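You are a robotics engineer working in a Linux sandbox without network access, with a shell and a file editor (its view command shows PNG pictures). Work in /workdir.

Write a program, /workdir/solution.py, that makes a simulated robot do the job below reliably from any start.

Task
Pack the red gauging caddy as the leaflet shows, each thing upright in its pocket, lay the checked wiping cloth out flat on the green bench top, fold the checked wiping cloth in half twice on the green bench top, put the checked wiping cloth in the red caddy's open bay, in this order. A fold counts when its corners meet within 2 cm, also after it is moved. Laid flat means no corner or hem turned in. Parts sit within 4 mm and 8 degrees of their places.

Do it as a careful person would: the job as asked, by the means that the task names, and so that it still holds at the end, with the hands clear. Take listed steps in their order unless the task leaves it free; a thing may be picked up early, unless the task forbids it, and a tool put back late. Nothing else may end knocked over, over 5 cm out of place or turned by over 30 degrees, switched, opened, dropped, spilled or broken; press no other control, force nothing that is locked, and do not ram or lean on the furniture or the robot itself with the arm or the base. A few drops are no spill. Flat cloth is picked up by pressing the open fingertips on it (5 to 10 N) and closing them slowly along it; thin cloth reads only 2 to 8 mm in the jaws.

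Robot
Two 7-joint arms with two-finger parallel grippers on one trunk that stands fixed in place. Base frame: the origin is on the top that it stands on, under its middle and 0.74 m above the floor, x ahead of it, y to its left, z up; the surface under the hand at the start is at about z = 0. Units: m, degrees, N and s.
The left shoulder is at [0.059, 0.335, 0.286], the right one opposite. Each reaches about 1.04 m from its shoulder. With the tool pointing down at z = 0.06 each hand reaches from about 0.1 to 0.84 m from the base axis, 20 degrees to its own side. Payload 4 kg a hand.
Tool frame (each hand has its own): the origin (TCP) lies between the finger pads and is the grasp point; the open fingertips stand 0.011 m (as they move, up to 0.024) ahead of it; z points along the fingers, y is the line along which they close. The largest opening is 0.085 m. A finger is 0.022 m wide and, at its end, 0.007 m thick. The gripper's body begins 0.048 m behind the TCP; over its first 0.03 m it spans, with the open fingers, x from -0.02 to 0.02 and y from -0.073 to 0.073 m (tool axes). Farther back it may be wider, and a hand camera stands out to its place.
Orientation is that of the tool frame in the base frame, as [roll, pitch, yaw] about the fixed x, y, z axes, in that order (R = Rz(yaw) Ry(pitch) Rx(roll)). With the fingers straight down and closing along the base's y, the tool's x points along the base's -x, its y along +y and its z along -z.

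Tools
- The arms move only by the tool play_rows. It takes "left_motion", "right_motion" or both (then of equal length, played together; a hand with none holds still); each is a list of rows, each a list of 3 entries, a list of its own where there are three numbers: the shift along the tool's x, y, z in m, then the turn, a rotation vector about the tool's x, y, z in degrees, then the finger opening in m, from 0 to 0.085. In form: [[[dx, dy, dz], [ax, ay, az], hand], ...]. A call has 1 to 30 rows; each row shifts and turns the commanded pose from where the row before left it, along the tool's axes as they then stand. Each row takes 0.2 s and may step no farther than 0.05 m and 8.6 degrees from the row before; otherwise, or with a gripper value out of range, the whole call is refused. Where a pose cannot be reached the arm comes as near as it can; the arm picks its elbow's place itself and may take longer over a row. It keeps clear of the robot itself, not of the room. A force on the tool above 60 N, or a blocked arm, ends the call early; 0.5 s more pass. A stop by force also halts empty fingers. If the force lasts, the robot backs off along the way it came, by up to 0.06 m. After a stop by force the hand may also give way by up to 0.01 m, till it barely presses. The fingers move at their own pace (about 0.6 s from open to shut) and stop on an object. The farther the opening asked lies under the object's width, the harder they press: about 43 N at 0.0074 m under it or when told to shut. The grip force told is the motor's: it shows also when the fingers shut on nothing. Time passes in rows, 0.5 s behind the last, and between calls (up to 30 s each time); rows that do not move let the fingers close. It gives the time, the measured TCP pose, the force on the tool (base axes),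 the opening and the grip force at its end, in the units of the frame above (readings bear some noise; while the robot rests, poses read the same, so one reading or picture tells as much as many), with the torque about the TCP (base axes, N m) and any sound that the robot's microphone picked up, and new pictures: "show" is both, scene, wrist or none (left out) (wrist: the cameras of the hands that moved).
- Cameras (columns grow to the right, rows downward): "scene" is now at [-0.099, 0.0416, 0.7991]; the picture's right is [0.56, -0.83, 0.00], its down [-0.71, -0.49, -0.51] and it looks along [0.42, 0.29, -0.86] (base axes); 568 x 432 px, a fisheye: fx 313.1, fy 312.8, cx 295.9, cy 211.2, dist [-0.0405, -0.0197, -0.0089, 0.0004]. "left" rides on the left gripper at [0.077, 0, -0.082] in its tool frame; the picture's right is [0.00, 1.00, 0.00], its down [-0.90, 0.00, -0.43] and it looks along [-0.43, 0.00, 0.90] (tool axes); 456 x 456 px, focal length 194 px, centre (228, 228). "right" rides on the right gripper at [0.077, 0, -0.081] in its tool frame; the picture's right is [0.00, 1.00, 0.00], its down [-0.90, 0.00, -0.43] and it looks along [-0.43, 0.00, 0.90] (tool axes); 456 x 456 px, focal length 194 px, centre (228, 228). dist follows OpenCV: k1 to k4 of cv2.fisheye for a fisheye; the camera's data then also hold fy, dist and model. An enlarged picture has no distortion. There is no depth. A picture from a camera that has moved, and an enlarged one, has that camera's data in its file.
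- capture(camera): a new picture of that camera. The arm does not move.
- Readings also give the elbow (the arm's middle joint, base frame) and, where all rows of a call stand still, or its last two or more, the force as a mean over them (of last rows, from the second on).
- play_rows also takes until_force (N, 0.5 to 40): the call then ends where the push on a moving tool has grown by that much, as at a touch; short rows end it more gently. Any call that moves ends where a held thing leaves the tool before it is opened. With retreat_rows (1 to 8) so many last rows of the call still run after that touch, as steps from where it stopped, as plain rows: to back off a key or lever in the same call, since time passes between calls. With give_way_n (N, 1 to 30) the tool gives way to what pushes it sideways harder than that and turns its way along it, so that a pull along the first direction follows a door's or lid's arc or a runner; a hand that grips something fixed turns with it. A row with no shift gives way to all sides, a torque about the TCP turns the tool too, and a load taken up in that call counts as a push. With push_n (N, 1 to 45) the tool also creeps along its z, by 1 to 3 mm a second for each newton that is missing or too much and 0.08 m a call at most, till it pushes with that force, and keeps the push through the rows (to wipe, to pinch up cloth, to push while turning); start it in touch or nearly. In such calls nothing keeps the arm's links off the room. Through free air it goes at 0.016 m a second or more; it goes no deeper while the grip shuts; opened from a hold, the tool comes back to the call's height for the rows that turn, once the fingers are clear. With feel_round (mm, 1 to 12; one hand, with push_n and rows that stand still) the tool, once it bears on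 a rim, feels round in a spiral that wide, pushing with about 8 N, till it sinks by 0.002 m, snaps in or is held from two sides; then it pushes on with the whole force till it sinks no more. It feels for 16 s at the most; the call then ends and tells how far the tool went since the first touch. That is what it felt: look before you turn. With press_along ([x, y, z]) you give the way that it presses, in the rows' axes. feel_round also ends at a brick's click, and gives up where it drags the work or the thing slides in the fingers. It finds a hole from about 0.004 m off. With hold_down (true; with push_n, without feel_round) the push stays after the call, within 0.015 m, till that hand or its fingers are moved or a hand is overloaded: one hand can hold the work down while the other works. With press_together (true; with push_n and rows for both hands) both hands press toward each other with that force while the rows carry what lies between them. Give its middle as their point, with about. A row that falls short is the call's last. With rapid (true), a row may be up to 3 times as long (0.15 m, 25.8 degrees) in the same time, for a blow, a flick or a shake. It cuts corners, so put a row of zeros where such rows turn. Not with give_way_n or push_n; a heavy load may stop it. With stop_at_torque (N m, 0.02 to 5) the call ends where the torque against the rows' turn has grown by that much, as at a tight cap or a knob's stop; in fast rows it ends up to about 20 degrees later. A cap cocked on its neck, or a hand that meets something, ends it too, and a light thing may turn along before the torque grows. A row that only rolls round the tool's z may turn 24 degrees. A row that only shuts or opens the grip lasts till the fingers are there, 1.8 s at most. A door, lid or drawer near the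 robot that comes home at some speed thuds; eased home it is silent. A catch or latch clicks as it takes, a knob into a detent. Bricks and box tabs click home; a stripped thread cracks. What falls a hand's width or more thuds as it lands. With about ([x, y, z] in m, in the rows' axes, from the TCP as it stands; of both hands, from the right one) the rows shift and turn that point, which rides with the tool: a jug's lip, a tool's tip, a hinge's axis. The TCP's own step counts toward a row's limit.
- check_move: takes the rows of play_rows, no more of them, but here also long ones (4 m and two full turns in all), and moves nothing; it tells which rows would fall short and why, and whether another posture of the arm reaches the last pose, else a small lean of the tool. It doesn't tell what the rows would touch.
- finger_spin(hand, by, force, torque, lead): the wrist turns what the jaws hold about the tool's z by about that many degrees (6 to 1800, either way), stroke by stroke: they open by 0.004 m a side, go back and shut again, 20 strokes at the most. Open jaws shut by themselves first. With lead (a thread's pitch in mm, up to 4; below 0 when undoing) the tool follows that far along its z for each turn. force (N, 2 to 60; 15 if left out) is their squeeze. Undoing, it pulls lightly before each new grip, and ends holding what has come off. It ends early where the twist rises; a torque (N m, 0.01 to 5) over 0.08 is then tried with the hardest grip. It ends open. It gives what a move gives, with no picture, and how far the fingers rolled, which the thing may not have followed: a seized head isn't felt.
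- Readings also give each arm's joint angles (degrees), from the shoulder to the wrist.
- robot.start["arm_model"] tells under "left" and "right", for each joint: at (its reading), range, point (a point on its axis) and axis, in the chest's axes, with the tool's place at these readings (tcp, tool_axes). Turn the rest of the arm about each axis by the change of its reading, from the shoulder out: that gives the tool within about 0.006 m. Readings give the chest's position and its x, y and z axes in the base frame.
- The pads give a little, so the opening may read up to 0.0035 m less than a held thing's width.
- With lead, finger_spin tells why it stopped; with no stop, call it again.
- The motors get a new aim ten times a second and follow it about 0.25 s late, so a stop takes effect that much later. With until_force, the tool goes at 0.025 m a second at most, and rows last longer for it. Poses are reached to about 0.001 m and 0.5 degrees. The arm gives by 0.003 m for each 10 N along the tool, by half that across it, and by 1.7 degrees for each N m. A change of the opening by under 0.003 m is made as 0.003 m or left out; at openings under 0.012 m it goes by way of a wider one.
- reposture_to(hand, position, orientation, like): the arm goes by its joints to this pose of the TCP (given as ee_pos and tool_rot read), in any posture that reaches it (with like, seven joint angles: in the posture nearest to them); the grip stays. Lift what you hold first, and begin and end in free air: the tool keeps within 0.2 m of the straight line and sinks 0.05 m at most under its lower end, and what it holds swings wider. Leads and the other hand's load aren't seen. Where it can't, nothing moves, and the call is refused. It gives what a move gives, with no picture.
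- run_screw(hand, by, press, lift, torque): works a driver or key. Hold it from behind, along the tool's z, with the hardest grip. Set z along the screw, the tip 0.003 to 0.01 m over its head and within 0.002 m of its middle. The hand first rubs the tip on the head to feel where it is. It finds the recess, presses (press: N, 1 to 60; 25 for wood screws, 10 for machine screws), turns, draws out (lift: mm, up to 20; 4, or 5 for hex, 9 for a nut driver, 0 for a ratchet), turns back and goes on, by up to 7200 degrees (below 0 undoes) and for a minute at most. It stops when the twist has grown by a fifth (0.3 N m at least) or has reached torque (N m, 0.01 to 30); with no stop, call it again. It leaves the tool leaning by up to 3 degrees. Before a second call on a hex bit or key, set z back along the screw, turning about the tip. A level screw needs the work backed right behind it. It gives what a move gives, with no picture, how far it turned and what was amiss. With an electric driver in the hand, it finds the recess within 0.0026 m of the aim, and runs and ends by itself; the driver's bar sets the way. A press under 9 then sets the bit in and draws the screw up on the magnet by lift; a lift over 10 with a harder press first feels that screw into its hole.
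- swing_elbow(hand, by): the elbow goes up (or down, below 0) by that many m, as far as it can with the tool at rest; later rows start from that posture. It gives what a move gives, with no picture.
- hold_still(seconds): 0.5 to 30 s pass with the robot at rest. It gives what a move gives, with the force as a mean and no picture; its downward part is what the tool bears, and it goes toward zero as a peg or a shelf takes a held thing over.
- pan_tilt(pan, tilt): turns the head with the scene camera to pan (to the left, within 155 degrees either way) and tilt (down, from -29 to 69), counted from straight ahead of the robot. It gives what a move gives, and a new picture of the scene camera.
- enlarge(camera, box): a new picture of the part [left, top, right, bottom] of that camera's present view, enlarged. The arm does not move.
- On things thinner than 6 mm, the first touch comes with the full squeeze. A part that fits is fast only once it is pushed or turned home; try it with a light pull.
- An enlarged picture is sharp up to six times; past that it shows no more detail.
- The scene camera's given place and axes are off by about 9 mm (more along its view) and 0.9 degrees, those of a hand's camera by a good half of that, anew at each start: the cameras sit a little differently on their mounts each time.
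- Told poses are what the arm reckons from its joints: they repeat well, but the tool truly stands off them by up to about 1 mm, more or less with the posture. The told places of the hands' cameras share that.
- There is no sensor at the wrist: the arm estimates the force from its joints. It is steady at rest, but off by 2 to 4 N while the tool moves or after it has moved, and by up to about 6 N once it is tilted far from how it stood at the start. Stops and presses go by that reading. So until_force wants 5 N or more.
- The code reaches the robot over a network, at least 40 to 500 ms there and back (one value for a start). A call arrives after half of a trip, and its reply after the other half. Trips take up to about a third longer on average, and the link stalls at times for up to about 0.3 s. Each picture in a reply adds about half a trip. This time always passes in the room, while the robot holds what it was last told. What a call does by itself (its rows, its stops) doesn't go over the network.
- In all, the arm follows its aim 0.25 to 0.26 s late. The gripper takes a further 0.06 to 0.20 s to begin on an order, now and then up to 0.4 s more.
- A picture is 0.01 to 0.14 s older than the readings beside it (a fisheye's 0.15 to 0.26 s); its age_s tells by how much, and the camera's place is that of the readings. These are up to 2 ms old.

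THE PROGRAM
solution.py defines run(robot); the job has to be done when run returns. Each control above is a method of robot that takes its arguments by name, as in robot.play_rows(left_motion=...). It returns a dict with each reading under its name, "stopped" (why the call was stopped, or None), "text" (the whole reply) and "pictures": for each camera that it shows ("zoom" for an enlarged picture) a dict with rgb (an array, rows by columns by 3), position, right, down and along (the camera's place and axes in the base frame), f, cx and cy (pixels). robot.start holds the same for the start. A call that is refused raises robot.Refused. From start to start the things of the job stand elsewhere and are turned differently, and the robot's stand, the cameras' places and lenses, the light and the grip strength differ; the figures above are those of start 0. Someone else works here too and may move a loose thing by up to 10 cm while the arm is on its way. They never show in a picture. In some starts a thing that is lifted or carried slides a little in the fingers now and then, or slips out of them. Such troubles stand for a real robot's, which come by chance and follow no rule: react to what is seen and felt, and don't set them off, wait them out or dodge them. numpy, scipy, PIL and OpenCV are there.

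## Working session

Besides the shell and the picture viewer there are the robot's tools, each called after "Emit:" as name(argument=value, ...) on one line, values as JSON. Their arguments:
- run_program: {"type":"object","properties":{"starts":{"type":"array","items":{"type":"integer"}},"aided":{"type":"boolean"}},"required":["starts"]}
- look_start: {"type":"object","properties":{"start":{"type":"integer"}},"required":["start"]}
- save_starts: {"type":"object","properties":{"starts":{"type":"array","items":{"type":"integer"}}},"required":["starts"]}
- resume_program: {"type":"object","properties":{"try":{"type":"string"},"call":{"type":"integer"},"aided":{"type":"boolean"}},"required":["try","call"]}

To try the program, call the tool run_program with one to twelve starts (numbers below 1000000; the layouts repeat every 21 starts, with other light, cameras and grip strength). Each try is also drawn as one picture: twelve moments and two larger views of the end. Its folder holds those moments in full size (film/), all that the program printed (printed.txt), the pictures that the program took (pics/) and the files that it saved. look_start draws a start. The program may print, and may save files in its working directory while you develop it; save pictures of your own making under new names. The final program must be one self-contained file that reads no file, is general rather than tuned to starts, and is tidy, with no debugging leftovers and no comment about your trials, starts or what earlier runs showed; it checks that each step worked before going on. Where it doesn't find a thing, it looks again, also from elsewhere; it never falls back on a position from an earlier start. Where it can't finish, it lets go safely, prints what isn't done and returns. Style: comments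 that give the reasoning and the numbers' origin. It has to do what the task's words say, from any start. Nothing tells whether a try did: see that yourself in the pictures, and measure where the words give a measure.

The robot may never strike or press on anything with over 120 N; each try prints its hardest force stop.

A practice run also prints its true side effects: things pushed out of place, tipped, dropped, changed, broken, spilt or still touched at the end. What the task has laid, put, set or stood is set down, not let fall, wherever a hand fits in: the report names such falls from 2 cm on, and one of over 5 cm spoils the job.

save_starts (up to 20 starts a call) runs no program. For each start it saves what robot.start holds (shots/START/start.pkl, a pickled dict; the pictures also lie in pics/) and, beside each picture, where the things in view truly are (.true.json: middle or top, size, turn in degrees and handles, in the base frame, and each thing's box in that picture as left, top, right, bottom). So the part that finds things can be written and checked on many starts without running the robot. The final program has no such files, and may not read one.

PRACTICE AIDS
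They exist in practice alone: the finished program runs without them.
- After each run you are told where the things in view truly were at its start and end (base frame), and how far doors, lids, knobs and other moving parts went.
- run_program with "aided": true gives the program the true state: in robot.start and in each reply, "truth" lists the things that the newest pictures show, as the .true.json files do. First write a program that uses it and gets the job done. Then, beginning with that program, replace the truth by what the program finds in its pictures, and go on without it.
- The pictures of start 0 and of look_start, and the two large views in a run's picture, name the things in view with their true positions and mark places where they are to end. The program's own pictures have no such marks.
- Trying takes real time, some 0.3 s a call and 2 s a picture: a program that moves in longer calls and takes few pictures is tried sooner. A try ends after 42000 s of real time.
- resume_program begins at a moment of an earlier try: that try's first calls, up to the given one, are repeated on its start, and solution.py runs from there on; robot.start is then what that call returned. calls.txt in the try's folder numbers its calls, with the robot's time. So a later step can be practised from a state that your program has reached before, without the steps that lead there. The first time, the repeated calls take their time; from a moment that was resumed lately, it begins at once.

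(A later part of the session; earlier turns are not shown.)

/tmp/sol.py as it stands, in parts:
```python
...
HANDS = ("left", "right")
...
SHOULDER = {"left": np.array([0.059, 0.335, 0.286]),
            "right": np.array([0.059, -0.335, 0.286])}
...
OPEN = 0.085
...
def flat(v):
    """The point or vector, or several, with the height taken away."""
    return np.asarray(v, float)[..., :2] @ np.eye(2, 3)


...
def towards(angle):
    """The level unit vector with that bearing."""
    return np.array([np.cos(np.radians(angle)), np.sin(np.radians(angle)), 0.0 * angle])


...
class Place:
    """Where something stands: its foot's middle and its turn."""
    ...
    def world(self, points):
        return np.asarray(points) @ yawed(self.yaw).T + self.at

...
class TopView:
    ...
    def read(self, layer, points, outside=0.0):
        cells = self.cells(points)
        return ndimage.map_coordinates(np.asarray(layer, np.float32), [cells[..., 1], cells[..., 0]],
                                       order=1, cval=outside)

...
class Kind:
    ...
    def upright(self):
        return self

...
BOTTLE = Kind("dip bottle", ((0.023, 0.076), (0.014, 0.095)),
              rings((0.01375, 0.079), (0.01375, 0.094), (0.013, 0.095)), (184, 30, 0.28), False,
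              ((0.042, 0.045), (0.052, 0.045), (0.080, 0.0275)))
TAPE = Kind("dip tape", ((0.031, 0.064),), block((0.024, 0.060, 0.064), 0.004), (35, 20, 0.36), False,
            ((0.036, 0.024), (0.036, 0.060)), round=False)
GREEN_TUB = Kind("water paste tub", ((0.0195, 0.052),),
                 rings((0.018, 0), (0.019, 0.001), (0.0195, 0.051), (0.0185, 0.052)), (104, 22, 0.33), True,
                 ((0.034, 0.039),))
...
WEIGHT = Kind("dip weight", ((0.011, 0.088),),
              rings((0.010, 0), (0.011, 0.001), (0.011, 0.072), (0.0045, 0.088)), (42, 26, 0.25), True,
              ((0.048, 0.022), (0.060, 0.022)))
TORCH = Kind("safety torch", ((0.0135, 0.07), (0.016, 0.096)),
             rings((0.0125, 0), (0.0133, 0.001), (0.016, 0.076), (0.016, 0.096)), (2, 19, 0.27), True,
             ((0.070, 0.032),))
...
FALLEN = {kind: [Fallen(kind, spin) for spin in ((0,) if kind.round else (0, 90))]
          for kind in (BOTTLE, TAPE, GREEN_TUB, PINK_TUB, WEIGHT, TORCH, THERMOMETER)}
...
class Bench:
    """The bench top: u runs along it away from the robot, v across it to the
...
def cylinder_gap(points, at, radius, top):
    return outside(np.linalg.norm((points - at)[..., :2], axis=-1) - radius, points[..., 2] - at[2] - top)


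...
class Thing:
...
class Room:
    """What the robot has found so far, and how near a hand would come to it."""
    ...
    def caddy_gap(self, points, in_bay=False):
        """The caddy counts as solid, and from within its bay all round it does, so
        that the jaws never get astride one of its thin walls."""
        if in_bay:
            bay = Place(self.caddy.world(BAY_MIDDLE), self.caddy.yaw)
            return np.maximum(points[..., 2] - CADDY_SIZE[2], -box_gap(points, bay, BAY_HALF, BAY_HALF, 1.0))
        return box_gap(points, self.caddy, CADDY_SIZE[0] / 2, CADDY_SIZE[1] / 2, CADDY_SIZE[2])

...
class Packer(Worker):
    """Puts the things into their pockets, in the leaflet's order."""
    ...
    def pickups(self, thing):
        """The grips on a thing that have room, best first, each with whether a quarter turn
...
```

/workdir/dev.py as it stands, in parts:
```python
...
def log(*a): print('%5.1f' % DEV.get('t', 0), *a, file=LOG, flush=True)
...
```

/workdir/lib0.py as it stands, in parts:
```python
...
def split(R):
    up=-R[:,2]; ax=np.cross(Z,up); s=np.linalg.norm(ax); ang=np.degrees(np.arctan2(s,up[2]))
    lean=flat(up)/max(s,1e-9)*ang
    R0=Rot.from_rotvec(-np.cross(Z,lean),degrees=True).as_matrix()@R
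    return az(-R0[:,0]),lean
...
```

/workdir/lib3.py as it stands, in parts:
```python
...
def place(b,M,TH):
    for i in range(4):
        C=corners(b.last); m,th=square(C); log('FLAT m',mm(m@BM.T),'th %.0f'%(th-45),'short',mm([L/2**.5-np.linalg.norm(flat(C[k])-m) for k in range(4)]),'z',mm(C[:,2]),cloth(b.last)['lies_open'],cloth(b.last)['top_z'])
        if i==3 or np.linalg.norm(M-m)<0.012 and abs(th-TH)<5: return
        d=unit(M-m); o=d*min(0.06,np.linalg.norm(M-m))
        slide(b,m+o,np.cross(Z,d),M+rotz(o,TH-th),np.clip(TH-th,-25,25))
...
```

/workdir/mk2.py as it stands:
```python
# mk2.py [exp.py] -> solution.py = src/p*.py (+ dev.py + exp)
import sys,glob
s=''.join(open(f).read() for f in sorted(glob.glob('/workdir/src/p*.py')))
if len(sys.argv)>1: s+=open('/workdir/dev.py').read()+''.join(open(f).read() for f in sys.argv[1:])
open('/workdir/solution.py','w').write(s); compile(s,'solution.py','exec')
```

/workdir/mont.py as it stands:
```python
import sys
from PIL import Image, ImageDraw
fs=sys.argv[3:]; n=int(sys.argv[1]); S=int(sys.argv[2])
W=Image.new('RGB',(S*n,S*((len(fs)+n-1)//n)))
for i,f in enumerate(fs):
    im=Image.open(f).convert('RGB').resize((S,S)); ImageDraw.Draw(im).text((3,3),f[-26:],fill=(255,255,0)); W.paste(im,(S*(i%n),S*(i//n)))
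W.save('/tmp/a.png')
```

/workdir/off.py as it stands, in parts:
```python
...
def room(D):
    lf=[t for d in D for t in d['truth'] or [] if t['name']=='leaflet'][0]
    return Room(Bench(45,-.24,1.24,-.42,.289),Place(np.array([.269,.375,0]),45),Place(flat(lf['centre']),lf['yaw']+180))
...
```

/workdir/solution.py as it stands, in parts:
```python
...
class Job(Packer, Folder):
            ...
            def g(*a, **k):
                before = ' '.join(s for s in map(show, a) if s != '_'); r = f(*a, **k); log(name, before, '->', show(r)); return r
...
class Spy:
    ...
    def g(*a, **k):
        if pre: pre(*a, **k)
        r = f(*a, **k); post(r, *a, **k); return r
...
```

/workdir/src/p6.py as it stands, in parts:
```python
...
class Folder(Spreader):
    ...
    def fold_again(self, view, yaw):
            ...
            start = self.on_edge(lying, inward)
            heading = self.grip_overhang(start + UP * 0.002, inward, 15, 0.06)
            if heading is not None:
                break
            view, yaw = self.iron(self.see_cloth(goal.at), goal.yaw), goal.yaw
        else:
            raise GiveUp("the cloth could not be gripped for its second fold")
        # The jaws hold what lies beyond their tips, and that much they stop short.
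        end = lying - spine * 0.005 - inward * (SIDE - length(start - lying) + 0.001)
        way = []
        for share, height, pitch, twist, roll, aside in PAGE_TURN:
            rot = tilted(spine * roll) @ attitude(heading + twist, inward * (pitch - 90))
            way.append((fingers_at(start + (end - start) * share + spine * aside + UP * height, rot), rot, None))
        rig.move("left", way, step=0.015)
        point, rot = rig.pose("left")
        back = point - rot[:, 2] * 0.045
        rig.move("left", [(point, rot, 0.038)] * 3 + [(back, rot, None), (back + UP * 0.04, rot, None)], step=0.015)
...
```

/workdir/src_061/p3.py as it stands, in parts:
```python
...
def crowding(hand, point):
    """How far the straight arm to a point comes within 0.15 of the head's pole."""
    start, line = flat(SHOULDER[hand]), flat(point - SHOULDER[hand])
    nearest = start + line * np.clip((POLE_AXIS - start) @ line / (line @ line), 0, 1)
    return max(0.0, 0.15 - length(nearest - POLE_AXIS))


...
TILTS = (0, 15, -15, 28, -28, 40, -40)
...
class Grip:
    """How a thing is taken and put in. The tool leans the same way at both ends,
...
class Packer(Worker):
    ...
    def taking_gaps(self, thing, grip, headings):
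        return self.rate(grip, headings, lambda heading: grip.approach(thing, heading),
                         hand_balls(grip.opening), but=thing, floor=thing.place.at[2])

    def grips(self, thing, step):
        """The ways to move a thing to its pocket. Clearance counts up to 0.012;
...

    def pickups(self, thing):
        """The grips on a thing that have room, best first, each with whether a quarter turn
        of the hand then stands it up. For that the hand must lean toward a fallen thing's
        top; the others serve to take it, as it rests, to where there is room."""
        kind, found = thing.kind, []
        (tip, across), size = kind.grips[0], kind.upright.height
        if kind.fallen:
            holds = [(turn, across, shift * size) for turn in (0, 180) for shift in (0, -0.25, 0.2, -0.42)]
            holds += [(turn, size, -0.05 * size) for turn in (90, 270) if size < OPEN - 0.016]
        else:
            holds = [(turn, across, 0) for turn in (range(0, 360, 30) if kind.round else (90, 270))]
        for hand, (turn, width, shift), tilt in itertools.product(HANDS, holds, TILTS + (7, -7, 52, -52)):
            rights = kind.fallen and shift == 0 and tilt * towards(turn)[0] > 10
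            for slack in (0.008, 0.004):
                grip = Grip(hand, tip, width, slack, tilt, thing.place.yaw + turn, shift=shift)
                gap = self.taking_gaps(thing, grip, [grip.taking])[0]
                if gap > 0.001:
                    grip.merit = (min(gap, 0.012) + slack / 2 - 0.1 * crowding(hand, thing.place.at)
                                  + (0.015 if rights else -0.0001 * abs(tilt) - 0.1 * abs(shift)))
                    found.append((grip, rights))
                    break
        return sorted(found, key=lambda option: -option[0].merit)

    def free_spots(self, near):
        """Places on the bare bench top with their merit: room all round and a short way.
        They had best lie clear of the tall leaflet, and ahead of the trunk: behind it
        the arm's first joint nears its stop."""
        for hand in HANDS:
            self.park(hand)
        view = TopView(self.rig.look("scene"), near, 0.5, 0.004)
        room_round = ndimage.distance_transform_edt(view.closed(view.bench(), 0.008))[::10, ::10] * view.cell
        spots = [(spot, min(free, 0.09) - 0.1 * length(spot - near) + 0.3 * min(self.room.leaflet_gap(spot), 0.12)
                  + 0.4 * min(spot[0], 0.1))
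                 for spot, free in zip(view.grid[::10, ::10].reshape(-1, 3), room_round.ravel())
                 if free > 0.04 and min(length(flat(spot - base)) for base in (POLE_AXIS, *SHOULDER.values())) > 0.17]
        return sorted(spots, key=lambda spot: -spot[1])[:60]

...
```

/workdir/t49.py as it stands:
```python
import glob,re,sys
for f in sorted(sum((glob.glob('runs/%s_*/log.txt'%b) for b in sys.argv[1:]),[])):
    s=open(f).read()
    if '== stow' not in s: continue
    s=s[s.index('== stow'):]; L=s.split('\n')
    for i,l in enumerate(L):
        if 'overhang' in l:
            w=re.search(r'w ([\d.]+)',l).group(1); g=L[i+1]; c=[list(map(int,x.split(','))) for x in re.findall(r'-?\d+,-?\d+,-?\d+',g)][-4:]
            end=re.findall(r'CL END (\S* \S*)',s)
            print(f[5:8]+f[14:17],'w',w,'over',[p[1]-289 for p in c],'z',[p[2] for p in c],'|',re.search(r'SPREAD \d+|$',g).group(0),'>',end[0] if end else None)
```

View /tmp/a.png

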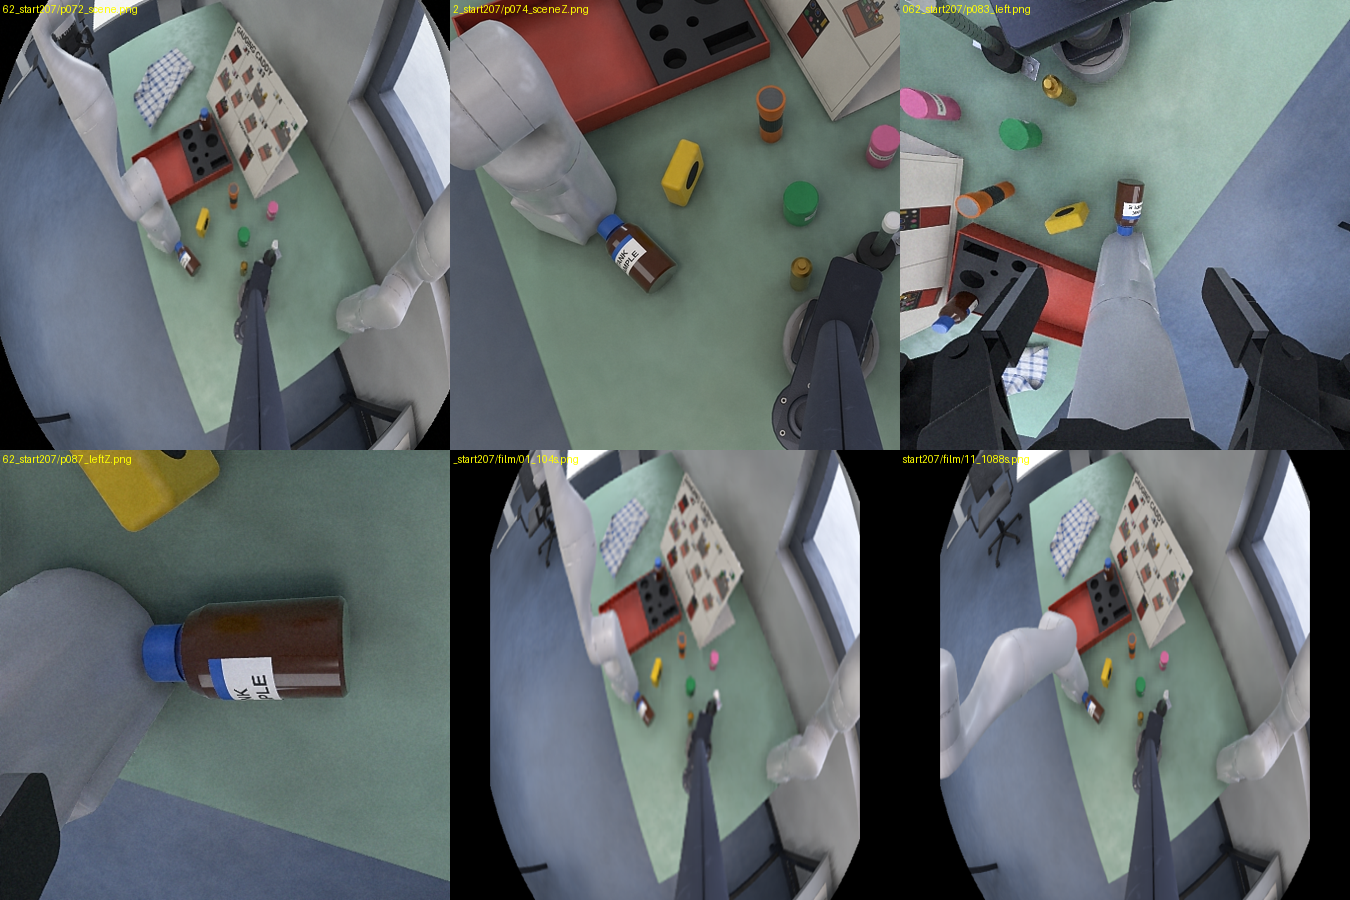

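```bash
cd /workdir; cat t30.py; python t30.py 062 | cut -c1-220; sed -n '/== stow/,$p' runs/062_start210/log.txt | cut -c1-170
```

```text
# per try: corner offsets (a,b) relative to the mean at F2, edge, bay
import re,glob,numpy as np,sys
np.set_printoptions(precision=0,suppress=True,linewidth=200)
def cs(l): return np.array([[int(k) for k in m] for m in re.findall(r'(-?\d+),(-?\d+),(-?\d+)',l)[-4:]],float)
R=[]
for run in sorted(sum((glob.glob('runs/%s_*'%b) for b in sys.argv[1:]),[])):
    try: L=open(run+'/log.txt').read()
    except: continue
    if 'CL END' not in L: continue
    ls=[l for l in L.split('\n') if 'CL seen SPREAD' in l or 'CL END' in l]
    if len(ls)<3: continue
    out=[];cc=[]
    for l,ax in ((ls[0],[[0,-1],[1,0]]),(ls[-2],[[1,0],[0,1]]),(ls[-1],[[1,0],[0,-1]])):
        c=cs(l); z=c[:,2].copy(); c-=c.mean(0); c[:,:2]=c[:,:2]@np.array(ax).T; cc.append(c)
        D=np.linalg.norm(c[:,None]-c[None],axis=2).max()
        out.append('b%s'%' '.join('%3.0f'%k for k in c[:,1])+' z%s'%' '.join('%2.0f'%k for k in z)+' =%2.0f'%D)
    if D<32: print(run[6:].replace('start',''),len(ls),' | '.join(out)); R.append(cc)
R=np.array(R); np.set_printoptions(precision=1)
for n,d in (('edge-F2',R[:,1]-R[:,0]),('bay-edge',R[:,2]-R[:,1])): print(n,'a',d[:,:,0].mean(0),d[:,:,0].std(0),'b',d[:,:,1].mean(0),d[:,:,1].std(0))
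np.save('/tmp/R.npy',R)
62_201 3 b -5  -1   7  -1 z 7  1  5  5 =12 | b -3  -2   6  -0 z 6 -4 -3  4 =13 | b -2  -5   6   2 z 5 11  7  7 =13
62_202 3 b -4  -3   6   0 z 7  1  4  5 =12 | b -2  -3   5   1 z 5 -4 -5  1 =14 | b  1  -9   5   3 z 5 12  8  6 =16
62_203 3 b -3  -2   4   0 z 7  1  3  5 =10 | b -1  -3   2   1 z 5 -5 -5 -1 =13 | b  2  -8   4   4 z 5 10  8  7 =14
62_204 3 b -0  -2   4  -2 z 6  1  3  4 =10 | b  1  -3   3  -2 z 5 -1  0  2 =10 | b  4  -8   3   0 z 5 10  7  6 =14
62_205 3 b  2  -5   5  -2 z 6  1  4  5 =11 | b  2  -5   5  -3 z 4  0  1  4 =11 | b  5  -9   3   0 z 5 10  6  5 =16
62_206 3 b -6  -0   8  -2 z 6  1  4  4 =13 | b -4  -2   6  -0 z 6 -2 -1  4 =13 | b  2  -8   4   3 z 5 13  8  7 =16
62_208 3 b -1  -5   5   0 z 6  1  3  4 =11 | b  2  -6   4   0 z 3 -2 -3  0 =11 | b  4 -12   4   4 z 5 11  8  7 =17
62_209 3 b -4  -2   4   1 z 8  1  3  5 =11 | b -3  -3   4   1 z 7 -1  0  2 =12 | b  2  -9   3   4 z 5 11  7  6 =16
62_210 3 b -2  -2   4   2 z 9  1  3  4 = 9 | b -2  -2   2   2 z 7 -2  0  1 =10 | b  6 -12  -0   8 z 5 10  8  7 =21
62_211 3 b -2  -3   4   2 z 7  1  3  5 =10 | b -0  -4   4   2 z 5 -2 -2  0 =11 | b  2 -10   2   6 z 5 10  8  7 =17
62_212 3 b -5  -1   6   0 z 8  1  4  6 =14 | b -4  -2   6   1 z 6 -3 -2  1 =15 | b  2 -10   4   4 z 5 11  8  6 =15
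edge-F2 a [-0.6 -0.2  0.6  0.2] [0.4 0.4 0.5 0.5] b [ 1.4 -0.7 -0.9  0.3] [0.6 0.5 0.7 0.5]
bay-edge a [-1.2  1.8 -0.1 -0.4] [0.8 0.8 0.9 0.8] b [ 3.8 -6.  -1.   3.1] [1.8 1.7 1.3 1.1]
407.7 == stow
407.7   rect 736,67,0 yaw 88.4 true in rect -74,-75 -70,-74 -76,-81 -79,-78
412.2    #275 left  473.3,567.7,14.7 w 85.1 F [0.5 2.8 1.6] stopped in row 1 (left hand): the force on the tool changed by as much
418.8   slide 736,67,0 [('710,184,0', 90), ('710,234,0', 90)]
421.7 see #280 area 0.22 mid 708,218,0 edge 288.1 byaw 45.0 edge err -0.9
421.7   CL seen SPREAD 10 (01 10 02 9 03 9 12 8 13 10 23 2) 786,305,7 783,304,-2 790,309,0 792,308,1 open 0.26 top 0.029
421.7   rect 707,233,0 yaw 178.4 true in rect -77,-74 -74,-73 -81,-78 -83,-77
430.8   overhang 727,289,4 w 4.0 True F [-0.6  5.2  3. ] tip 727,290,5
430.8   CL gripped SPREAD 13 (01 13 02 12 03 11 12 8 13 10 23 2) 786,304,13 783,305,1 789,310,3 791,309,4 open 0.26 top 0.029
451.4 stowed True
451.4   CL END SPREAD 21 (01 19 02 10 03 7 12 13 13 21 23 9) 530,66,5 532,84,10 537,72,8 536,64,7 open 0.25 top 0.035
457.6    untwist left [-34.  22.  41.  74. -14.  89.  13.] > [-60.  20.   1.  73.  -0.  88.   1.] True
457.6 TODO [] real 2426.3546211719513
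```

```bash
cd /workdir; python mont.py 4 340 $(for s in 210 208 211 204 201 205 206 209; do ls runs/062_start$s/p*leftZ.png | tail -1; done) $(for s in 210 208 211 204; do ls runs/062_start$s/p*leftZ.png | tail -2 | head -1; done)
```

```text
(no output)
```

View /tmp/a.png

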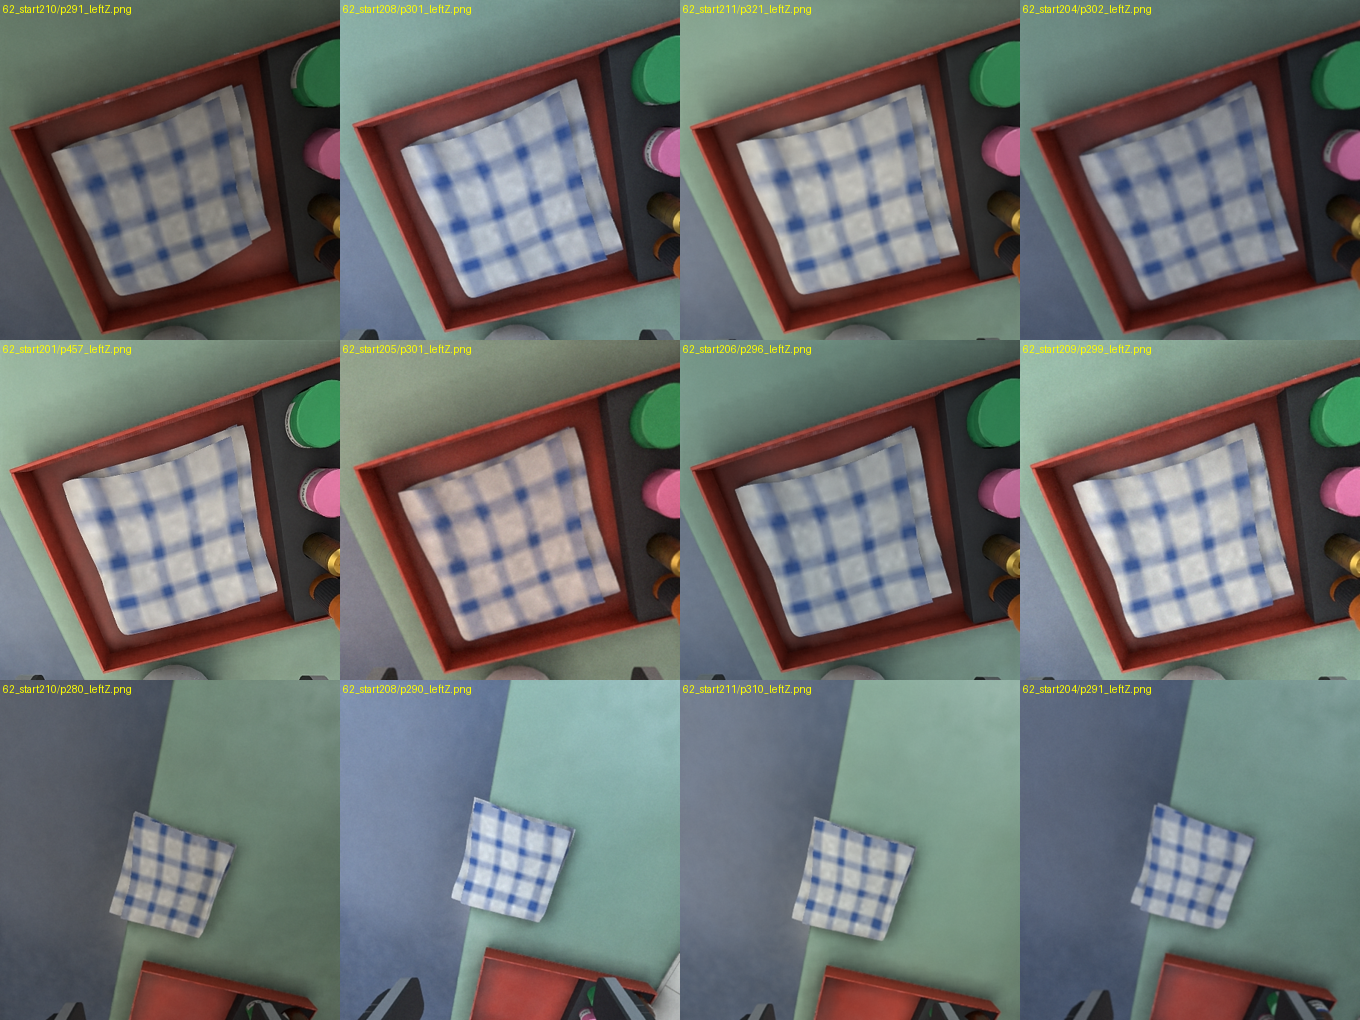

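```bash
cd /workdir; cat > t54.py <<'E'
import re,glob,numpy as np,sys
def cs(l): return np.array([[int(k) for k in m] for m in re.findall(r'(-?\d+),(-?\d+),(-?\d+)',l)[-4:]],float)
R=[]
for b,adj in (('056',(4,3)),('058',(0,2)),('060',(0,2)),('062',(0,0))):
  for run in sorted(glob.glob('runs/%s_*'%b)):
    try: L=open(run+'/log.txt').read()
    except: continue
    ls=[l for l in L.split('\n') if 'CL seen SPREAD' in l or 'CL END' in l]
    if len(ls)<2: continue
    cc=[]
    for l,ax in ((ls[0],[[0,-1],[1,0]]),(ls[-1],[[1,0],[0,-1]])):
        c=cs(l); c-=c.mean(0); c[:,:2]=c[:,:2]@np.array(ax).T; cc.append(c)
    if np.ptp(cc[1][:,:2],axis=0).max()>30 or len(ls)<3: cc[1]=cc[0]*np.nan
    R.append((b,np.array(cc),adj))
for b in ('056','058','060','062'):
    X=np.array([r[1] for r in R if r[0]==b]); print(b,'top-bottom pair a,b bench',np.round((X[:,0,[0,3]].mean(1)-X[:,0,[1,2]].mean(1)).mean(0)[:2],1),'sd',np.round((X[:,0,[0,3]].mean(1)-X[:,0,[1,2]].mean(1)).std(0)[:2],1))
ref=np.array([r[1] for r in R if r[0]=='062']); ref=(ref[:,0,[0,3]].mean(1)-ref[:,0,[1,2]].mean(1)).mean(0)
A=[]
for b in ('056','058','060','062'):
    X=np.array([r[1] for r in R if r[0]==b]); m=(X[:,0,[0,3]].mean(1)-X[:,0,[1,2]].mean(1)).mean(0); X[:,:,[0,3],:2]+=(ref-m)[:2]
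    if b!='062': X[:,1,:,1]+=[1.0,-1.3,-.7,.9]
    A+=list(X)
A=np.array(A); rng=np.random.default_rng(0); A=np.repeat(A,200,0); A[:,:,:,:2]+=rng.normal(0,.8,(len(A),1,4,2)); A[:,1,:,:2]+=rng.normal(0,.6,(len(A),4,2))
for db in (-5,-4,-3,-2,-1,0,1):
    row='db %2d'%db
    for da in (-3,0,3):
        X=A.copy(); X[:,:,[0,3],:2]+=[da,db]; D=np.linalg.norm(X[:,:,:,None]-X[:,:,None],axis=-1).max((2,3))
        row+=' | da %2d bench %.1f (%.1f%%) bay %.1f (%.1f%%)'%(da,D[:,0].mean(),100*(D[:,0]>20).mean(),np.nanmean(D[:,1]),100*(D[:,1]>20).mean())
    print(row)
E
python t54.py
```

```text
056 top-bottom pair a,b bench [-2.4 -4.5] sd [1.9 2.1]
058 top-bottom pair a,b bench [ 2.2 -3.1] sd [2.1 2.7]
060 top-bottom pair a,b bench [ 2.1 -6.2] sd [3.6 2.6]
062 top-bottom pair a,b bench [ 1.5 -2.8] sd [2.  2.2]
db -5 | da -3 bench 15.8 (9.5%) bay 15.2 (1.0%) | da  0 bench 14.9 (4.7%) bay 14.9 (0.4%) | da  3 bench 14.8 (4.1%) bay 15.1 (0.5%)
db -4 | da -3 bench 15.0 (4.7%) bay 15.3 (1.4%) | da  0 bench 14.1 (1.8%) bay 15.0 (0.7%) | da  3 bench 14.0 (1.8%) bay 15.3 (1.0%)
db -3 | da -3 bench 14.2 (1.4%) bay 15.5 (2.1%) | da  0 bench 13.4 (0.5%) bay 15.2 (1.4%) | da  3 bench 13.4 (0.6%) bay 15.6 (2.3%)
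db -2 | da -3 bench 13.6 (0.3%) bay 15.7 (3.1%) | da  0 bench 12.8 (0.1%) bay 15.5 (2.8%) | da  3 bench 12.9 (0.2%) bay 16.0 (4.2%)
db -1 | da -3 bench 13.0 (0.1%) bay 16.0 (4.7%) | da  0 bench 12.3 (0.0%) bay 16.0 (4.8%) | da  3 bench 12.6 (0.1%) bay 16.5 (7.6%)
db  0 | da -3 bench 12.5 (0.0%) bay 16.5 (8.1%) | da  0 bench 11.9 (0.0%) bay 16.5 (7.9%) | da  3 bench 12.4 (0.0%) bay 17.2 (11.9%)
db  1 | da -3 bench 12.1 (0.0%) bay 17.1 (12.8%) | da  0 bench 11.7 (0.0%) bay 17.2 (12.2%) | da  3 bench 12.4 (0.0%) bay 17.9 (18.1%)
```

```bash
cd /workdir; python t49.py 056 058 060 | cut -c1-100; sed -n '/== stow/,$p' runs/060_start194/log.txt | cut -c1-170
```

```text
056153 w 4.5 over [9, 14, 21, 16] z [7, 0, -1, 4] | SPREAD 20 > SPREAD 18
056154 w 4.0 over [4, 11, 20, 8] z [7, 0, 3, 6] | SPREAD 20 > SPREAD 14
056155 w 4.0 over [5, 9, 14, 12] z [11, 1, 6, 7] | SPREAD 12 > SPREAD 13
056156 w 3.8 over [6, 9, 18, 12] z [21, 1, 3, 5] | SPREAD 24 > SPREAD 14
056157 w 4.5 over [9, 12, 19, 14] z [17, 0, 1, 4] | SPREAD 21 > SPREAD 13
056158 w 4.1 over [7, 8, 14, 9] z [9, 0, 1, 4] | SPREAD 15 > SPREAD 15
056159 w 3.9 over [7, 9, 16, 10] z [9, 1, 3, 5] | SPREAD 14 > SPREAD 14
056160 w 4.0 over [13, 9, 19, 12] z [13, 1, 3, 5] | SPREAD 13 > SPREAD 14
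056161 w 4.0 over [8, 12, 19, 14] z [13, 0, 2, 4] | SPREAD 19 > SPREAD 13
056162 w 4.0 over [7, 12, 19, 12] z [9, 1, 5, 6] | SPREAD 14 > SPREAD 14
056163 w 4.3 over [9, 12, 18, 14] z [11, 1, 4, 6] | SPREAD 15 > SPREAD 11
058164 w 4.0 over [10, 12, 20, 14] z [9, 1, 3, 4] | SPREAD 12 > SPREAD 16
058165 w 4.4 over [11, 11, 20, 14] z [10, 1, 3, 4] | SPREAD 12 > SPREAD 16
058166 w 3.9 over [9, 12, 17, 11] z [9, 1, 5, 6] | SPREAD 10 > SPREAD 12
058167 w 4.1 over [14, 9, 19, 14] z [17, 1, 5, 6] | SPREAD 17 > SPREAD 17
058168 w 4.1 over [9, 15, 24, 12] z [11, 1, 5, 5] | SPREAD 16 > SPREAD 15
058169 w 4.0 over [12, 12, 20, 19] z [7, 1, 2, 4] | SPREAD 13 > SPREAD 19
058170 w 3.9 over [18, 15, 23, 19] z [7, -1, 3, 5] | SPREAD 12 > SPREAD 16
058172 w 3.9 over [8, 12, 18, 11] z [9, 1, 3, 4] | SPREAD 12 > SPREAD 15
058173 w 3.9 over [10, 9, 18, 16] z [19, 1, 4, 5] | SPREAD 18 > SPREAD 18
058174 w 3.8 over [5, 7, 17, 9] z [10, 1, 2, 4] | SPREAD 15 > SPREAD 16
058175 w 4.4 over [11, 10, 17, 16] z [17, 1, 3, 4] | SPREAD 16 > SPREAD 16
058176 w 4.1 over [3, 9, 16, 11] z [16, 1, 4, 6] | SPREAD 19 > SPREAD 16
060189 w 4.6 over [10, 10, 19, 10] z [9, 1, 4, 4] | SPREAD 11 > SPREAD 13
060190 w 4.1 over [4, 12, 18, 9] z [13, 1, 8, 8] | SPREAD 17 > SPREAD 16
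060191 w 3.9 over [10, 12, 16, 14] z [16, -1, 6, 7] | SPREAD 17 > SPREAD 14
060192 w 4.3 over [9, 14, 21, 9] z [9, 0, 5, 5] | SPREAD 13 > SPREAD 12
060194 w 3.6 over [-2, 9, 17, 4] z [10, 1, 4, 4] | SPREAD 20 >  552,221,18
060195 w 4.4 over [11, 12, 19, 11] z [9, 1, 2, 4] | SPREAD 13 > SPREAD 14
060196 w 3.2 over [5, 12, 18, 7] z [6, 1, 4, 4] | SPREAD 16 > SPREAD 15
060197 w 4.0 over [13, 9, 19, 8] z [7, 1, 2, 4] | SPREAD 12 > SPREAD 17
060198 w 4.0 over [11, 14, 20, 13] z [12, -1, 0, 3] | SPREAD 16 > SPREAD 12
060199 w 4.0 over [6, 9, 18, 11] z [21, 1, 3, 5] | SPREAD 24 > SPREAD 15
060200 w 4.6 over [9, 13, 20, 12] z [7, 1, 3, 4] | SPREAD 13 > SPREAD 14
449.6 == stow
449.6   rect 736,67,0 yaw 90.8 true in rect -80,-62 -72,-72 -79,-81 -85,-68
449.6   fills True 2.7,2.4,2.8,10.7 beyond 8.8
454.7    #282 left  474.0,567.5,15.1 w 85.2 F [-2.6 -1.4  2.3] stopped in row 1 (left hand): the force on the tool changed by as much
461.3   slide 736,67,0 [('711,180,0', 87), ('711,230,0', 87)]
464.3 see #287 area 0.22 mid 708,217,0 edge 288.3 byaw 45.0 edge err -0.7
464.3   CL seen SPREAD 20 (01 15 02 20 03 10 12 11 13 14 23 14) 792,287,9 786,298,1 793,307,4 798,293,5 open 0.27 top 0.034
464.3   rect 708,231,0 yaw 177.2 true in rect -81,-60 -75,-71 -82,-80 -87,-67
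464.3   fills True 1.3,1.4,0.4,0.3 beyond 3.1
474.0   overhang 729,289,4 w 3.6 True F [-0.4  2.3 -1.3] tip 729,290,5
474.0   CL gripped SPREAD 20 (01 15 02 20 03 11 12 11 13 14 23 14) 792,287,10 786,298,1 793,306,4 798,293,4 open 0.27 top 0.034
494.4 stowed True
494.4   CL END  552,221,18 527,80,11 532,67,5 540,79,5 open 0.25 top 0.047
503.0    untwist left [-99.  42. -86.  71.  43. 102. -35.] > [-61.  19.  -0.  73.   0.  88.   1.] True
503.0 TODO [] real 2505.311250448227
```

```bash
cd /workdir; sed -i 's/end = lying - spine \* 0.005 - inward/end = lying - spine * 0.0025 - inward/' src/p6.py; sed -n 1,160p src/p2.py; cat off.py
```

```text
# ---------------------------------------------------------------- the rigid things

def rings(*profile):
    """Points on a turned body, from pairs of radius and height."""
    return np.array([towards(a) * r + UP * z for r, z in profile for a in range(0, 360, 15)])


def block(size, rounding=0.0):
    """Points on a box that stands on the origin, with rounded edges."""
    signs = np.array(list(itertools.product((-1, 1), repeat=3)))
    core = signs * (np.array(size) / 2 - rounding) + UP * size[2] / 2
    ball = [unit(v) for v in itertools.product((-1, 0, 1), repeat=3) if any(v)]
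    return np.unique((core[:, None] + rounding * np.array(ball)).reshape(-1, 3), axis=0)


@dataclass(frozen=True, eq=False)
class Kind:
    """One sort of thing; the sizes are measured from close pictures."""
    name: str
    tiers: tuple       # radius and top of the cylinders that enclose it, from the foot up
    painted: np.ndarray  # points on the part that has the tell-tale colour
    colour: tuple      # its hue, the span allowed round it, and its least strength
    banded: bool       # whether a label or band may cut that colour in two
    grips: tuple       # heights for the fingertips and the widths there, best first
    round: bool = True
    fallen = False

    @property
    def height(self):
        return self.tiers[-1][1]

    @property
    def upright(self):
        return self

    @property
    def body(self):
        """Points all over the thing."""
        if not self.round:
            return self.painted
        return rings(*[(radius, z) for radius, top in self.tiers for z in np.linspace(0, top, 4)])[::3]

    def laid(self, points):
        return points


class Fallen:
    """A kind that lies on its side, with its top along its place's x. The place is
    under the point where the jaws take it, a little above its centre of mass."""
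    fallen, round = True, False

    def __init__(self, upright, spin):
        self.upright, self.name, self.colour, self.banded = upright, upright.name, upright.colour, upright.banded
        self.turn = tilted(towards(0) * 90) @ yawed(spin)
        _, across, level = (upright.body @ self.turn.T).max(0)
        self.foot, self.height = np.array([-0.55 * upright.height, 0, level]), 2 * level
        self.body, self.painted = self.laid(upright.body), self.laid(upright.painted)
        # The fingertips reach 0.014 under its axis, where the bench lets them.
        self.grips = ((max(0.002, level - 0.014), 2 * (upright.tiers[0][0] if upright.round else across)),)

    def laid(self, points):
        """Points of the standing thing, where they are when it lies."""
        return points @ self.turn.T + self.foot


BOTTLE = Kind("dip bottle", ((0.023, 0.076), (0.014, 0.095)),
              rings((0.01375, 0.079), (0.01375, 0.094), (0.013, 0.095)), (184, 30, 0.28), False,
              ((0.042, 0.045), (0.052, 0.045), (0.080, 0.0275)))
TAPE = Kind("dip tape", ((0.031, 0.064),), block((0.024, 0.060, 0.064), 0.004), (35, 20, 0.36), False,
            ((0.036, 0.024), (0.036, 0.060)), round=False)
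GREEN_TUB = Kind("water paste tub", ((0.0195, 0.052),),
                 rings((0.018, 0), (0.019, 0.001), (0.0195, 0.051), (0.0185, 0.052)), (104, 22, 0.33), True,
                 ((0.034, 0.039),))
PINK_TUB = Kind("fuel paste tub", ((0.0165, 0.058),),
                rings((0.015, 0), (0.016, 0.001), (0.0165, 0.057), (0.0155, 0.058)), (-70, 22, 0.24), True,
                ((0.036, 0.033),))
WEIGHT = Kind("dip weight", ((0.011, 0.088),),
              rings((0.010, 0), (0.011, 0.001), (0.011, 0.072), (0.0045, 0.088)), (42, 26, 0.25), True,
              ((0.048, 0.022), (0.060, 0.022)))
TORCH = Kind("safety torch", ((0.0135, 0.07), (0.016, 0.096)),
             rings((0.0125, 0), (0.0133, 0.001), (0.016, 0.076), (0.016, 0.096)), (2, 19, 0.27), True,
             ((0.070, 0.032),))
THERMOMETER = Kind("cased thermometer", ((0.007, 0.12), (0.009, 0.136)),
                   rings((0.009, 0.121), (0.009, 0.134), (0.0075, 0.136)), None, False,
                   ((0.108, 0.018),))
FALLEN = {kind: [Fallen(kind, spin) for spin in ((0,) if kind.round else (0, 90))]
          for kind in (BOTTLE, TAPE, GREEN_TUB, PINK_TUB, WEIGHT, TORCH, THERMOMETER)}
# On both faces of the tape is a black hub, nearer to its top than to its foot.
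HUB_RADIUS, HUB_HEIGHT = 0.0165, 0.037
# The thermometer starts in a black holder that is screwed to the bench.
HOLDER_RADIUS, HOLDER_HEIGHT, HOLDER_FLOOR = 0.0225, 0.05, 0.004

# The caddy's own x runs across it and its y from the pockets to the open bay.
CADDY_SIZE = (0.202, 0.344, 0.038)
BAY_FLOOR, POCKET_FLOOR, BLOCK_TOP = 0.004, 0.008, 0.035
BLOCK_MIDDLE = np.array([0.0, -0.097, BLOCK_TOP])
BAY_MIDDLE, BAY_HALF = np.array([0.0, 0.071, 0.0]), 0.097
# The leaflet's steps in their order: what goes where, and the pocket's width.
POCKETS = [(BOTTLE, (0.068, -0.134), 0.0467), (BOTTLE, (0.006, -0.134), 0.0467),
           (TAPE, (-0.072, -0.130), 0.0248), (GREEN_TUB, (0.070, -0.060), 0.0386),
           (PINK_TUB, (0.018, -0.060), 0.0326), (WEIGHT, (-0.028, -0.054), 0.0224),
           (TORCH, (-0.070, -0.058), 0.0274), (THERMOMETER, (-0.031, -0.098), 0.0144)]
SLOT_LENGTH = 0.0607
# The leaflet is an A3 sheet on an easel; it faces its own +y and leans back.
LEAFLET_HALF, LEAFLET_SIDE = 0.21, ((0.0965, 0.0), (-0.0375, 0.265), (-0.0965, 0.0))
LEAFLET = np.array([[x, y, z] for x in (-LEAFLET_HALF, LEAFLET_HALF) for y, z in LEAFLET_SIDE])


@dataclass
class Bench:
    """The bench top: u runs along it away from the robot, v across it to the
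    left, where its edge is free. Both count from the base frame's origin."""
    yaw: float
    near: float
    far: float
    wall: float
    edge: float
    sighted: tuple = ()

    def note_edge(self, edge):
        """Add a near measurement of the free edge. Glare can spoil one, so the median counts."""
        if edge is not None:
            self.sighted += (edge,)
            self.edge = float(np.median(self.sighted))

    @property
    def u(self):
        return towards(self.yaw)

    @property
    def v(self):
        return towards(self.yaw + 90)

    def at(self, u, v, z=0.0):
        return self.u * u + self.v * v + UP * z

    def corners(self, inset=0.0):
        return np.array([self.at(u, v) for u in (self.near + inset, self.far - inset)
                         for v in (self.wall + inset, self.edge - inset)])


def find_bench(picture):
    """The rectangle round the green that lies about the robot."""
    view = TopView(picture, np.array([0.35, 0.3, 0.0]), 1.0, 0.004)
    parts = view.blobs(view.opened(view.bench(), 0.03), 0.01)
    if not parts:
        return None
    # Arms and things cut the top into pieces; green farther off is something else.
    whole = parts[0]
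    for part in parts[1:]:
        if np.linalg.norm(part[:, None] - whole[None], axis=2).min() * view.cell < 0.3:
            whole = np.vstack([whole, part])
    box = view.points(cv2.boxPoints(cv2.minAreaRect(whole)))
    side = max(box[1] - box[0], box[2] - box[1], key=length)
    side = unit(side) * np.sign(side @ box.mean(0))
    along, across = box @ side, box @ left_of(side)
    return Bench(bearing(side), along.min(), along.max(), across.min(), across.max())

# offline access to whole-try pictures
from vt import *
globals().update(load('p0','p1','p2','p3','p4','p5')); np.set_printoptions(precision=1,suppress=True,linewidth=200)
BM = np.array([[1, 1, 0], [-1, 1, 0], [0, 0, 2 ** .5]]) / 2 ** .5
def recs(run): return [dict(json.loads(l),dir='runs/'+run) for l in open('runs/%s/data.jsonl'%run)]
def tint(rgb,gain): return np.clip(rgb*np.array(gain),0,255).astype(np.uint8)
def pic(d,gain=(1,1,1)):
    data=dict(d['cam']); data['rgb']=tint(cv2.imread(d['dir']+'/'+d['file'])[:,:,::-1],gain)
    car=np.array([data['right'],data['down'],data['along']]).T if d['camera']=='scene' else Rotation.from_euler('xyz',d['rot'],degrees=True).as_matrix()
    return Picture(data,car,np.array(d['mount']),bench_tones(tint(cv2.imread(d['dir']+'/pics/000_%s.png'%d['camera'])[:,:,::-1],gain)))
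def cloth(d): return next((t for t in d['truth'] or [] if 'cloth' in t['name']),None)
def room(D):
    lf=[t for d in D for t in d['truth'] or [] if t['name']=='leaflet'][0]
    return Room(Bench(45,-.24,1.24,-.42,.289),Place(np.array([.269,.375,0]),45),Place(flat(lf['centre']),lf['yaw']+180))
def draw(v,pts=(),col=(0,0,255),im=None):
    if im is None: im=np.ascontiguousarray(v.rgb[...,::-1]).astype(np.uint8)
    for p in getattr(v,'outline',[]): x,y=v.cells(p+UP*v.height).round().astype(int); im[y,x]=(0,255,255)
    for p in pts: cv2.circle(im,tuple(v.cells(np.array(p)).round().astype(int).tolist()),3,col,1)
    return im
def sheet(ims,cols,size,out='/tmp/a.png'):
    ims=[cv2.resize(i,(size,size),interpolation=cv2.INTER_AREA) for i in ims]
    while len(ims)%cols: ims.append(ims[0]*0)
    cv2.imwrite(out,np.vstack([np.hstack(ims[i:i+cols]) for i in range(0,len(ims),cols)]))
```

```bash
cd /workdir; cat > t55.py <<'E'
import sys,numpy as np,os
os.system('python mk2.py >/dev/null; cp solution.py /tmp/sol.py'); sys.path.insert(0,'/tmp'); from sol import *
w=Packer.__new__(Packer); w.room=Room(Bench(45,-.24,1.24,-.42,.289),Place(np.array([.269,.375,0]),45),Place(np.array([.53,.16,0]),47)); w.room.holder=np.array([.117,-.018,0])
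rng=np.random.default_rng(1); B=flat(SHOULDER['left']); import time; t0=time.time()
from collections import Counter
for kind in (BOTTLE,TAPE,GREEN_TUB,TORCH):
  for lo,hi in ((.06,.11),(.11,.14),(.14,.18),(.18,.24)):
    c=Counter(); n=0
    while n<20:
        p=B+towards(rng.uniform(-135,-15))*rng.uniform(lo,hi); f=FALLEN[kind][0]; t=Thing(f,Place(p,rng.uniform(0,360))); body=t.place.world(f.body)
        if min(cylinder_gap(body,B,.045,.35).min(),w.room.caddy_gap(body).min(),cylinder_gap(body,np.zeros(3),.078,.1).min())<0: continue
        n+=1; w.room.things=[t]; o=w.pickups(t); hands={g.hand for g,_ in o}
        c['L' if 'left' in hands else 'R' if hands else 'none']+=1
    print(kind.name,lo,hi,dict(c),'%.0f'%(time.time()-t0))
E
python t55.py
```

```text
dip bottle 0.06 0.11 {'R': 5, 'L': 12, 'none': 3} 5
dip bottle 0.11 0.14 {'L': 16, 'R': 4} 10
dip bottle 0.14 0.18 {'L': 16, 'R': 4} 15
dip bottle 0.18 0.24 {'R': 3, 'L': 17} 20
dip tape 0.06 0.11 {'L': 17, 'R': 1, 'none': 2} 26
dip tape 0.11 0.14 {'L': 19, 'R': 1} 32
dip tape 0.14 0.18 {'L': 20} 38
dip tape 0.18 0.24 {'L': 20} 45
water paste tub 0.06 0.11 {'R': 3, 'L': 14, 'none': 3} 52
water paste tub 0.11 0.14 {'L': 20} 58
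water paste tub 0.14 0.18 {'L': 20} 65
water paste tub 0.18 0.24 {'L': 20} 71
safety torch 0.06 0.11 {'L': 12, 'R': 3, 'none': 5} 77
safety torch 0.11 0.14 {'L': 15, 'R': 3, 'none': 2} 83
safety torch 0.14 0.18 {'L': 17, 'R': 3} 88
safety torch 0.18 0.24 {'L': 18, 'R': 2} 93
```

```bash
cd /workdir; python - <<'E'
p='src/p3.py'; s=open(p).read()
a=s.index('    def pickups('); b=s.index('    def free_spots')
s=s[:a]+'''    def pickups(self, thing):
        """The grips on a thing that have room, best first, each with whether a quarter turn
        of the hand then stands it up. For that the hand must lean toward a fallen thing's
        top; the others serve to take it, as it rests, to where there is room. As a last
        resort the jaws come down askew, 0.01 wider, and turn it straight as they shut."""
        kind, found = thing.kind, []
        (tip, across), size = kind.grips[0], kind.upright.height
        if kind.fallen:
            holds = [(turn, skew, across, shift * size) for turn in (0, 180) for skew in (0, 22, -22)
                     for shift in (0, -0.25, 0.2, -0.42)]
            holds += [(turn, 0, size, -0.05 * size) for turn in (90, 270) if size < OPEN - 0.016]
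        else:
            holds = [(turn, 0, across, 0) for turn in (range(0, 360, 30) if kind.round else (90, 270))]
        for hand, (turn, skew, width, shift), tilt in itertools.product(HANDS, holds, TILTS + (7, -7, 34, -34, 52, -52)):
            rights = kind.fallen and shift == skew == 0 and tilt * towards(turn)[0] > 10
            for slack in (0.008, 0.004):
                grip = Grip(hand, tip, width, slack + 0.005 * bool(skew), tilt, thing.place.yaw + turn + skew, shift=shift)
                gap = self.taking_gaps(thing, grip, [grip.taking])[0]
                if gap > 0.001:
                    grip.merit = (min(gap, 0.012) + slack / 2 - 0.1 * crowding(hand, thing.place.at) - 0.0005 * abs(skew)
                                  + (0.015 if rights else -0.0001 * abs(tilt) - 0.1 * abs(shift)))
                    found.append((grip, rights))
                    break
        return sorted(found, key=lambda option: -option[0].merit)

'''+s[b:]
open(p,'w').write(s)
E
sed -i 's/for kind in (BOTTLE,TAPE,GREEN_TUB,TORCH):/for kind in (BOTTLE,TAPE,GREEN_TUB,TORCH):/; s/((.06,.11),(.11,.14),(.14,.18),(.18,.24))/((.06,.11),(.11,.14))/' t55.py
cat >> t55.py <<'E'
t=Thing(FALLEN[BOTTLE][0],Place(np.array([.0269,.2411,0]),66)); w.room.things=[t,Thing(TAPE,Place(np.array([.125,.218,0]),89)),Thing(WEIGHT,Place(np.array([.058,.053,0]))),Thing(GREEN_TUB,Place(np.array([.137,.08,0])))]
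for g,r in w.pickups(t): print(g.hand,g.tilt,g.taking,'%.0f %.1f'%(g.shift*1000,g.merit*1000),r)
E
python t55.py
```

```text
dip bottle 0.06 0.11 {'L': 18, 'R': 1, 'none': 1} 19
dip bottle 0.11 0.14 {'L': 20} 38
dip tape 0.06 0.11 {'L': 17, 'R': 2, 'none': 1} 61
dip tape 0.11 0.14 {'L': 20} 83
water paste tub 0.06 0.11 {'L': 17, 'R': 2, 'none': 1} 105
water paste tub 0.11 0.14 {'L': 19, 'R': 1} 125
safety torch 0.06 0.11 {'R': 2, 'L': 17, 'none': 1} 144
safety torch 0.11 0.14 {'L': 20} 161
left -34 44 0 1.6 False
left -40 44 0 1.0 False
left -28 44 -24 -0.2 False
left -34 44 -24 -0.8 False
left -40 44 -24 -1.4 False
left -28 44 -40 -1.8 False
left -34 44 -40 -2.4 False
left -40 44 -40 -3.0 False
right -7 44 0 -4.7 False
left -40 44 19 -5.1 False
right -15 44 0 -5.5 False
right 0 44 -24 -6.4 False
right -28 44 0 -6.8 False
right -7 44 -24 -7.1 False
right -34 44 0 -7.4 False
right -15 44 -24 -7.9 False
right 0 44 -40 -8.0 False
right -40 44 0 -8.0 False
right 40 224 0 -8.0 False
right 15 246 -40 -8.5 False
right -7 44 -40 -8.7 False
right -28 44 -24 -9.2 False
right 28 224 -24 -9.2 False
right 52 224 0 -9.2 False
right -15 44 -40 -9.5 False
right -34 44 -24 -9.8 False
right 34 224 -24 -9.8 False
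right -40 44 -24 -10.4 False
right 40 224 -24 -10.4 False
right -28 44 -40 -10.8 False
right 28 224 -40 -10.8 False
right 15 224 -40 -11.1 False
right -34 44 -40 -11.4 False
right 34 224 -40 -11.4 False
right 52 224 -24 -11.6 False
right -40 44 -40 -12.0 False
right 40 224 -40 -12.0 False
right -15 44 19 -12.3 False
right 34 224 0 -13.1 False
right 52 224 -40 -13.2 False
right -28 44 19 -13.5 False
right -34 44 19 -13.9 False
right -40 44 19 -14.1 False
right 52 224 19 -14.2 False
right 15 268 -40 -15.2 False
right 7 44 -40 -15.7 False
```

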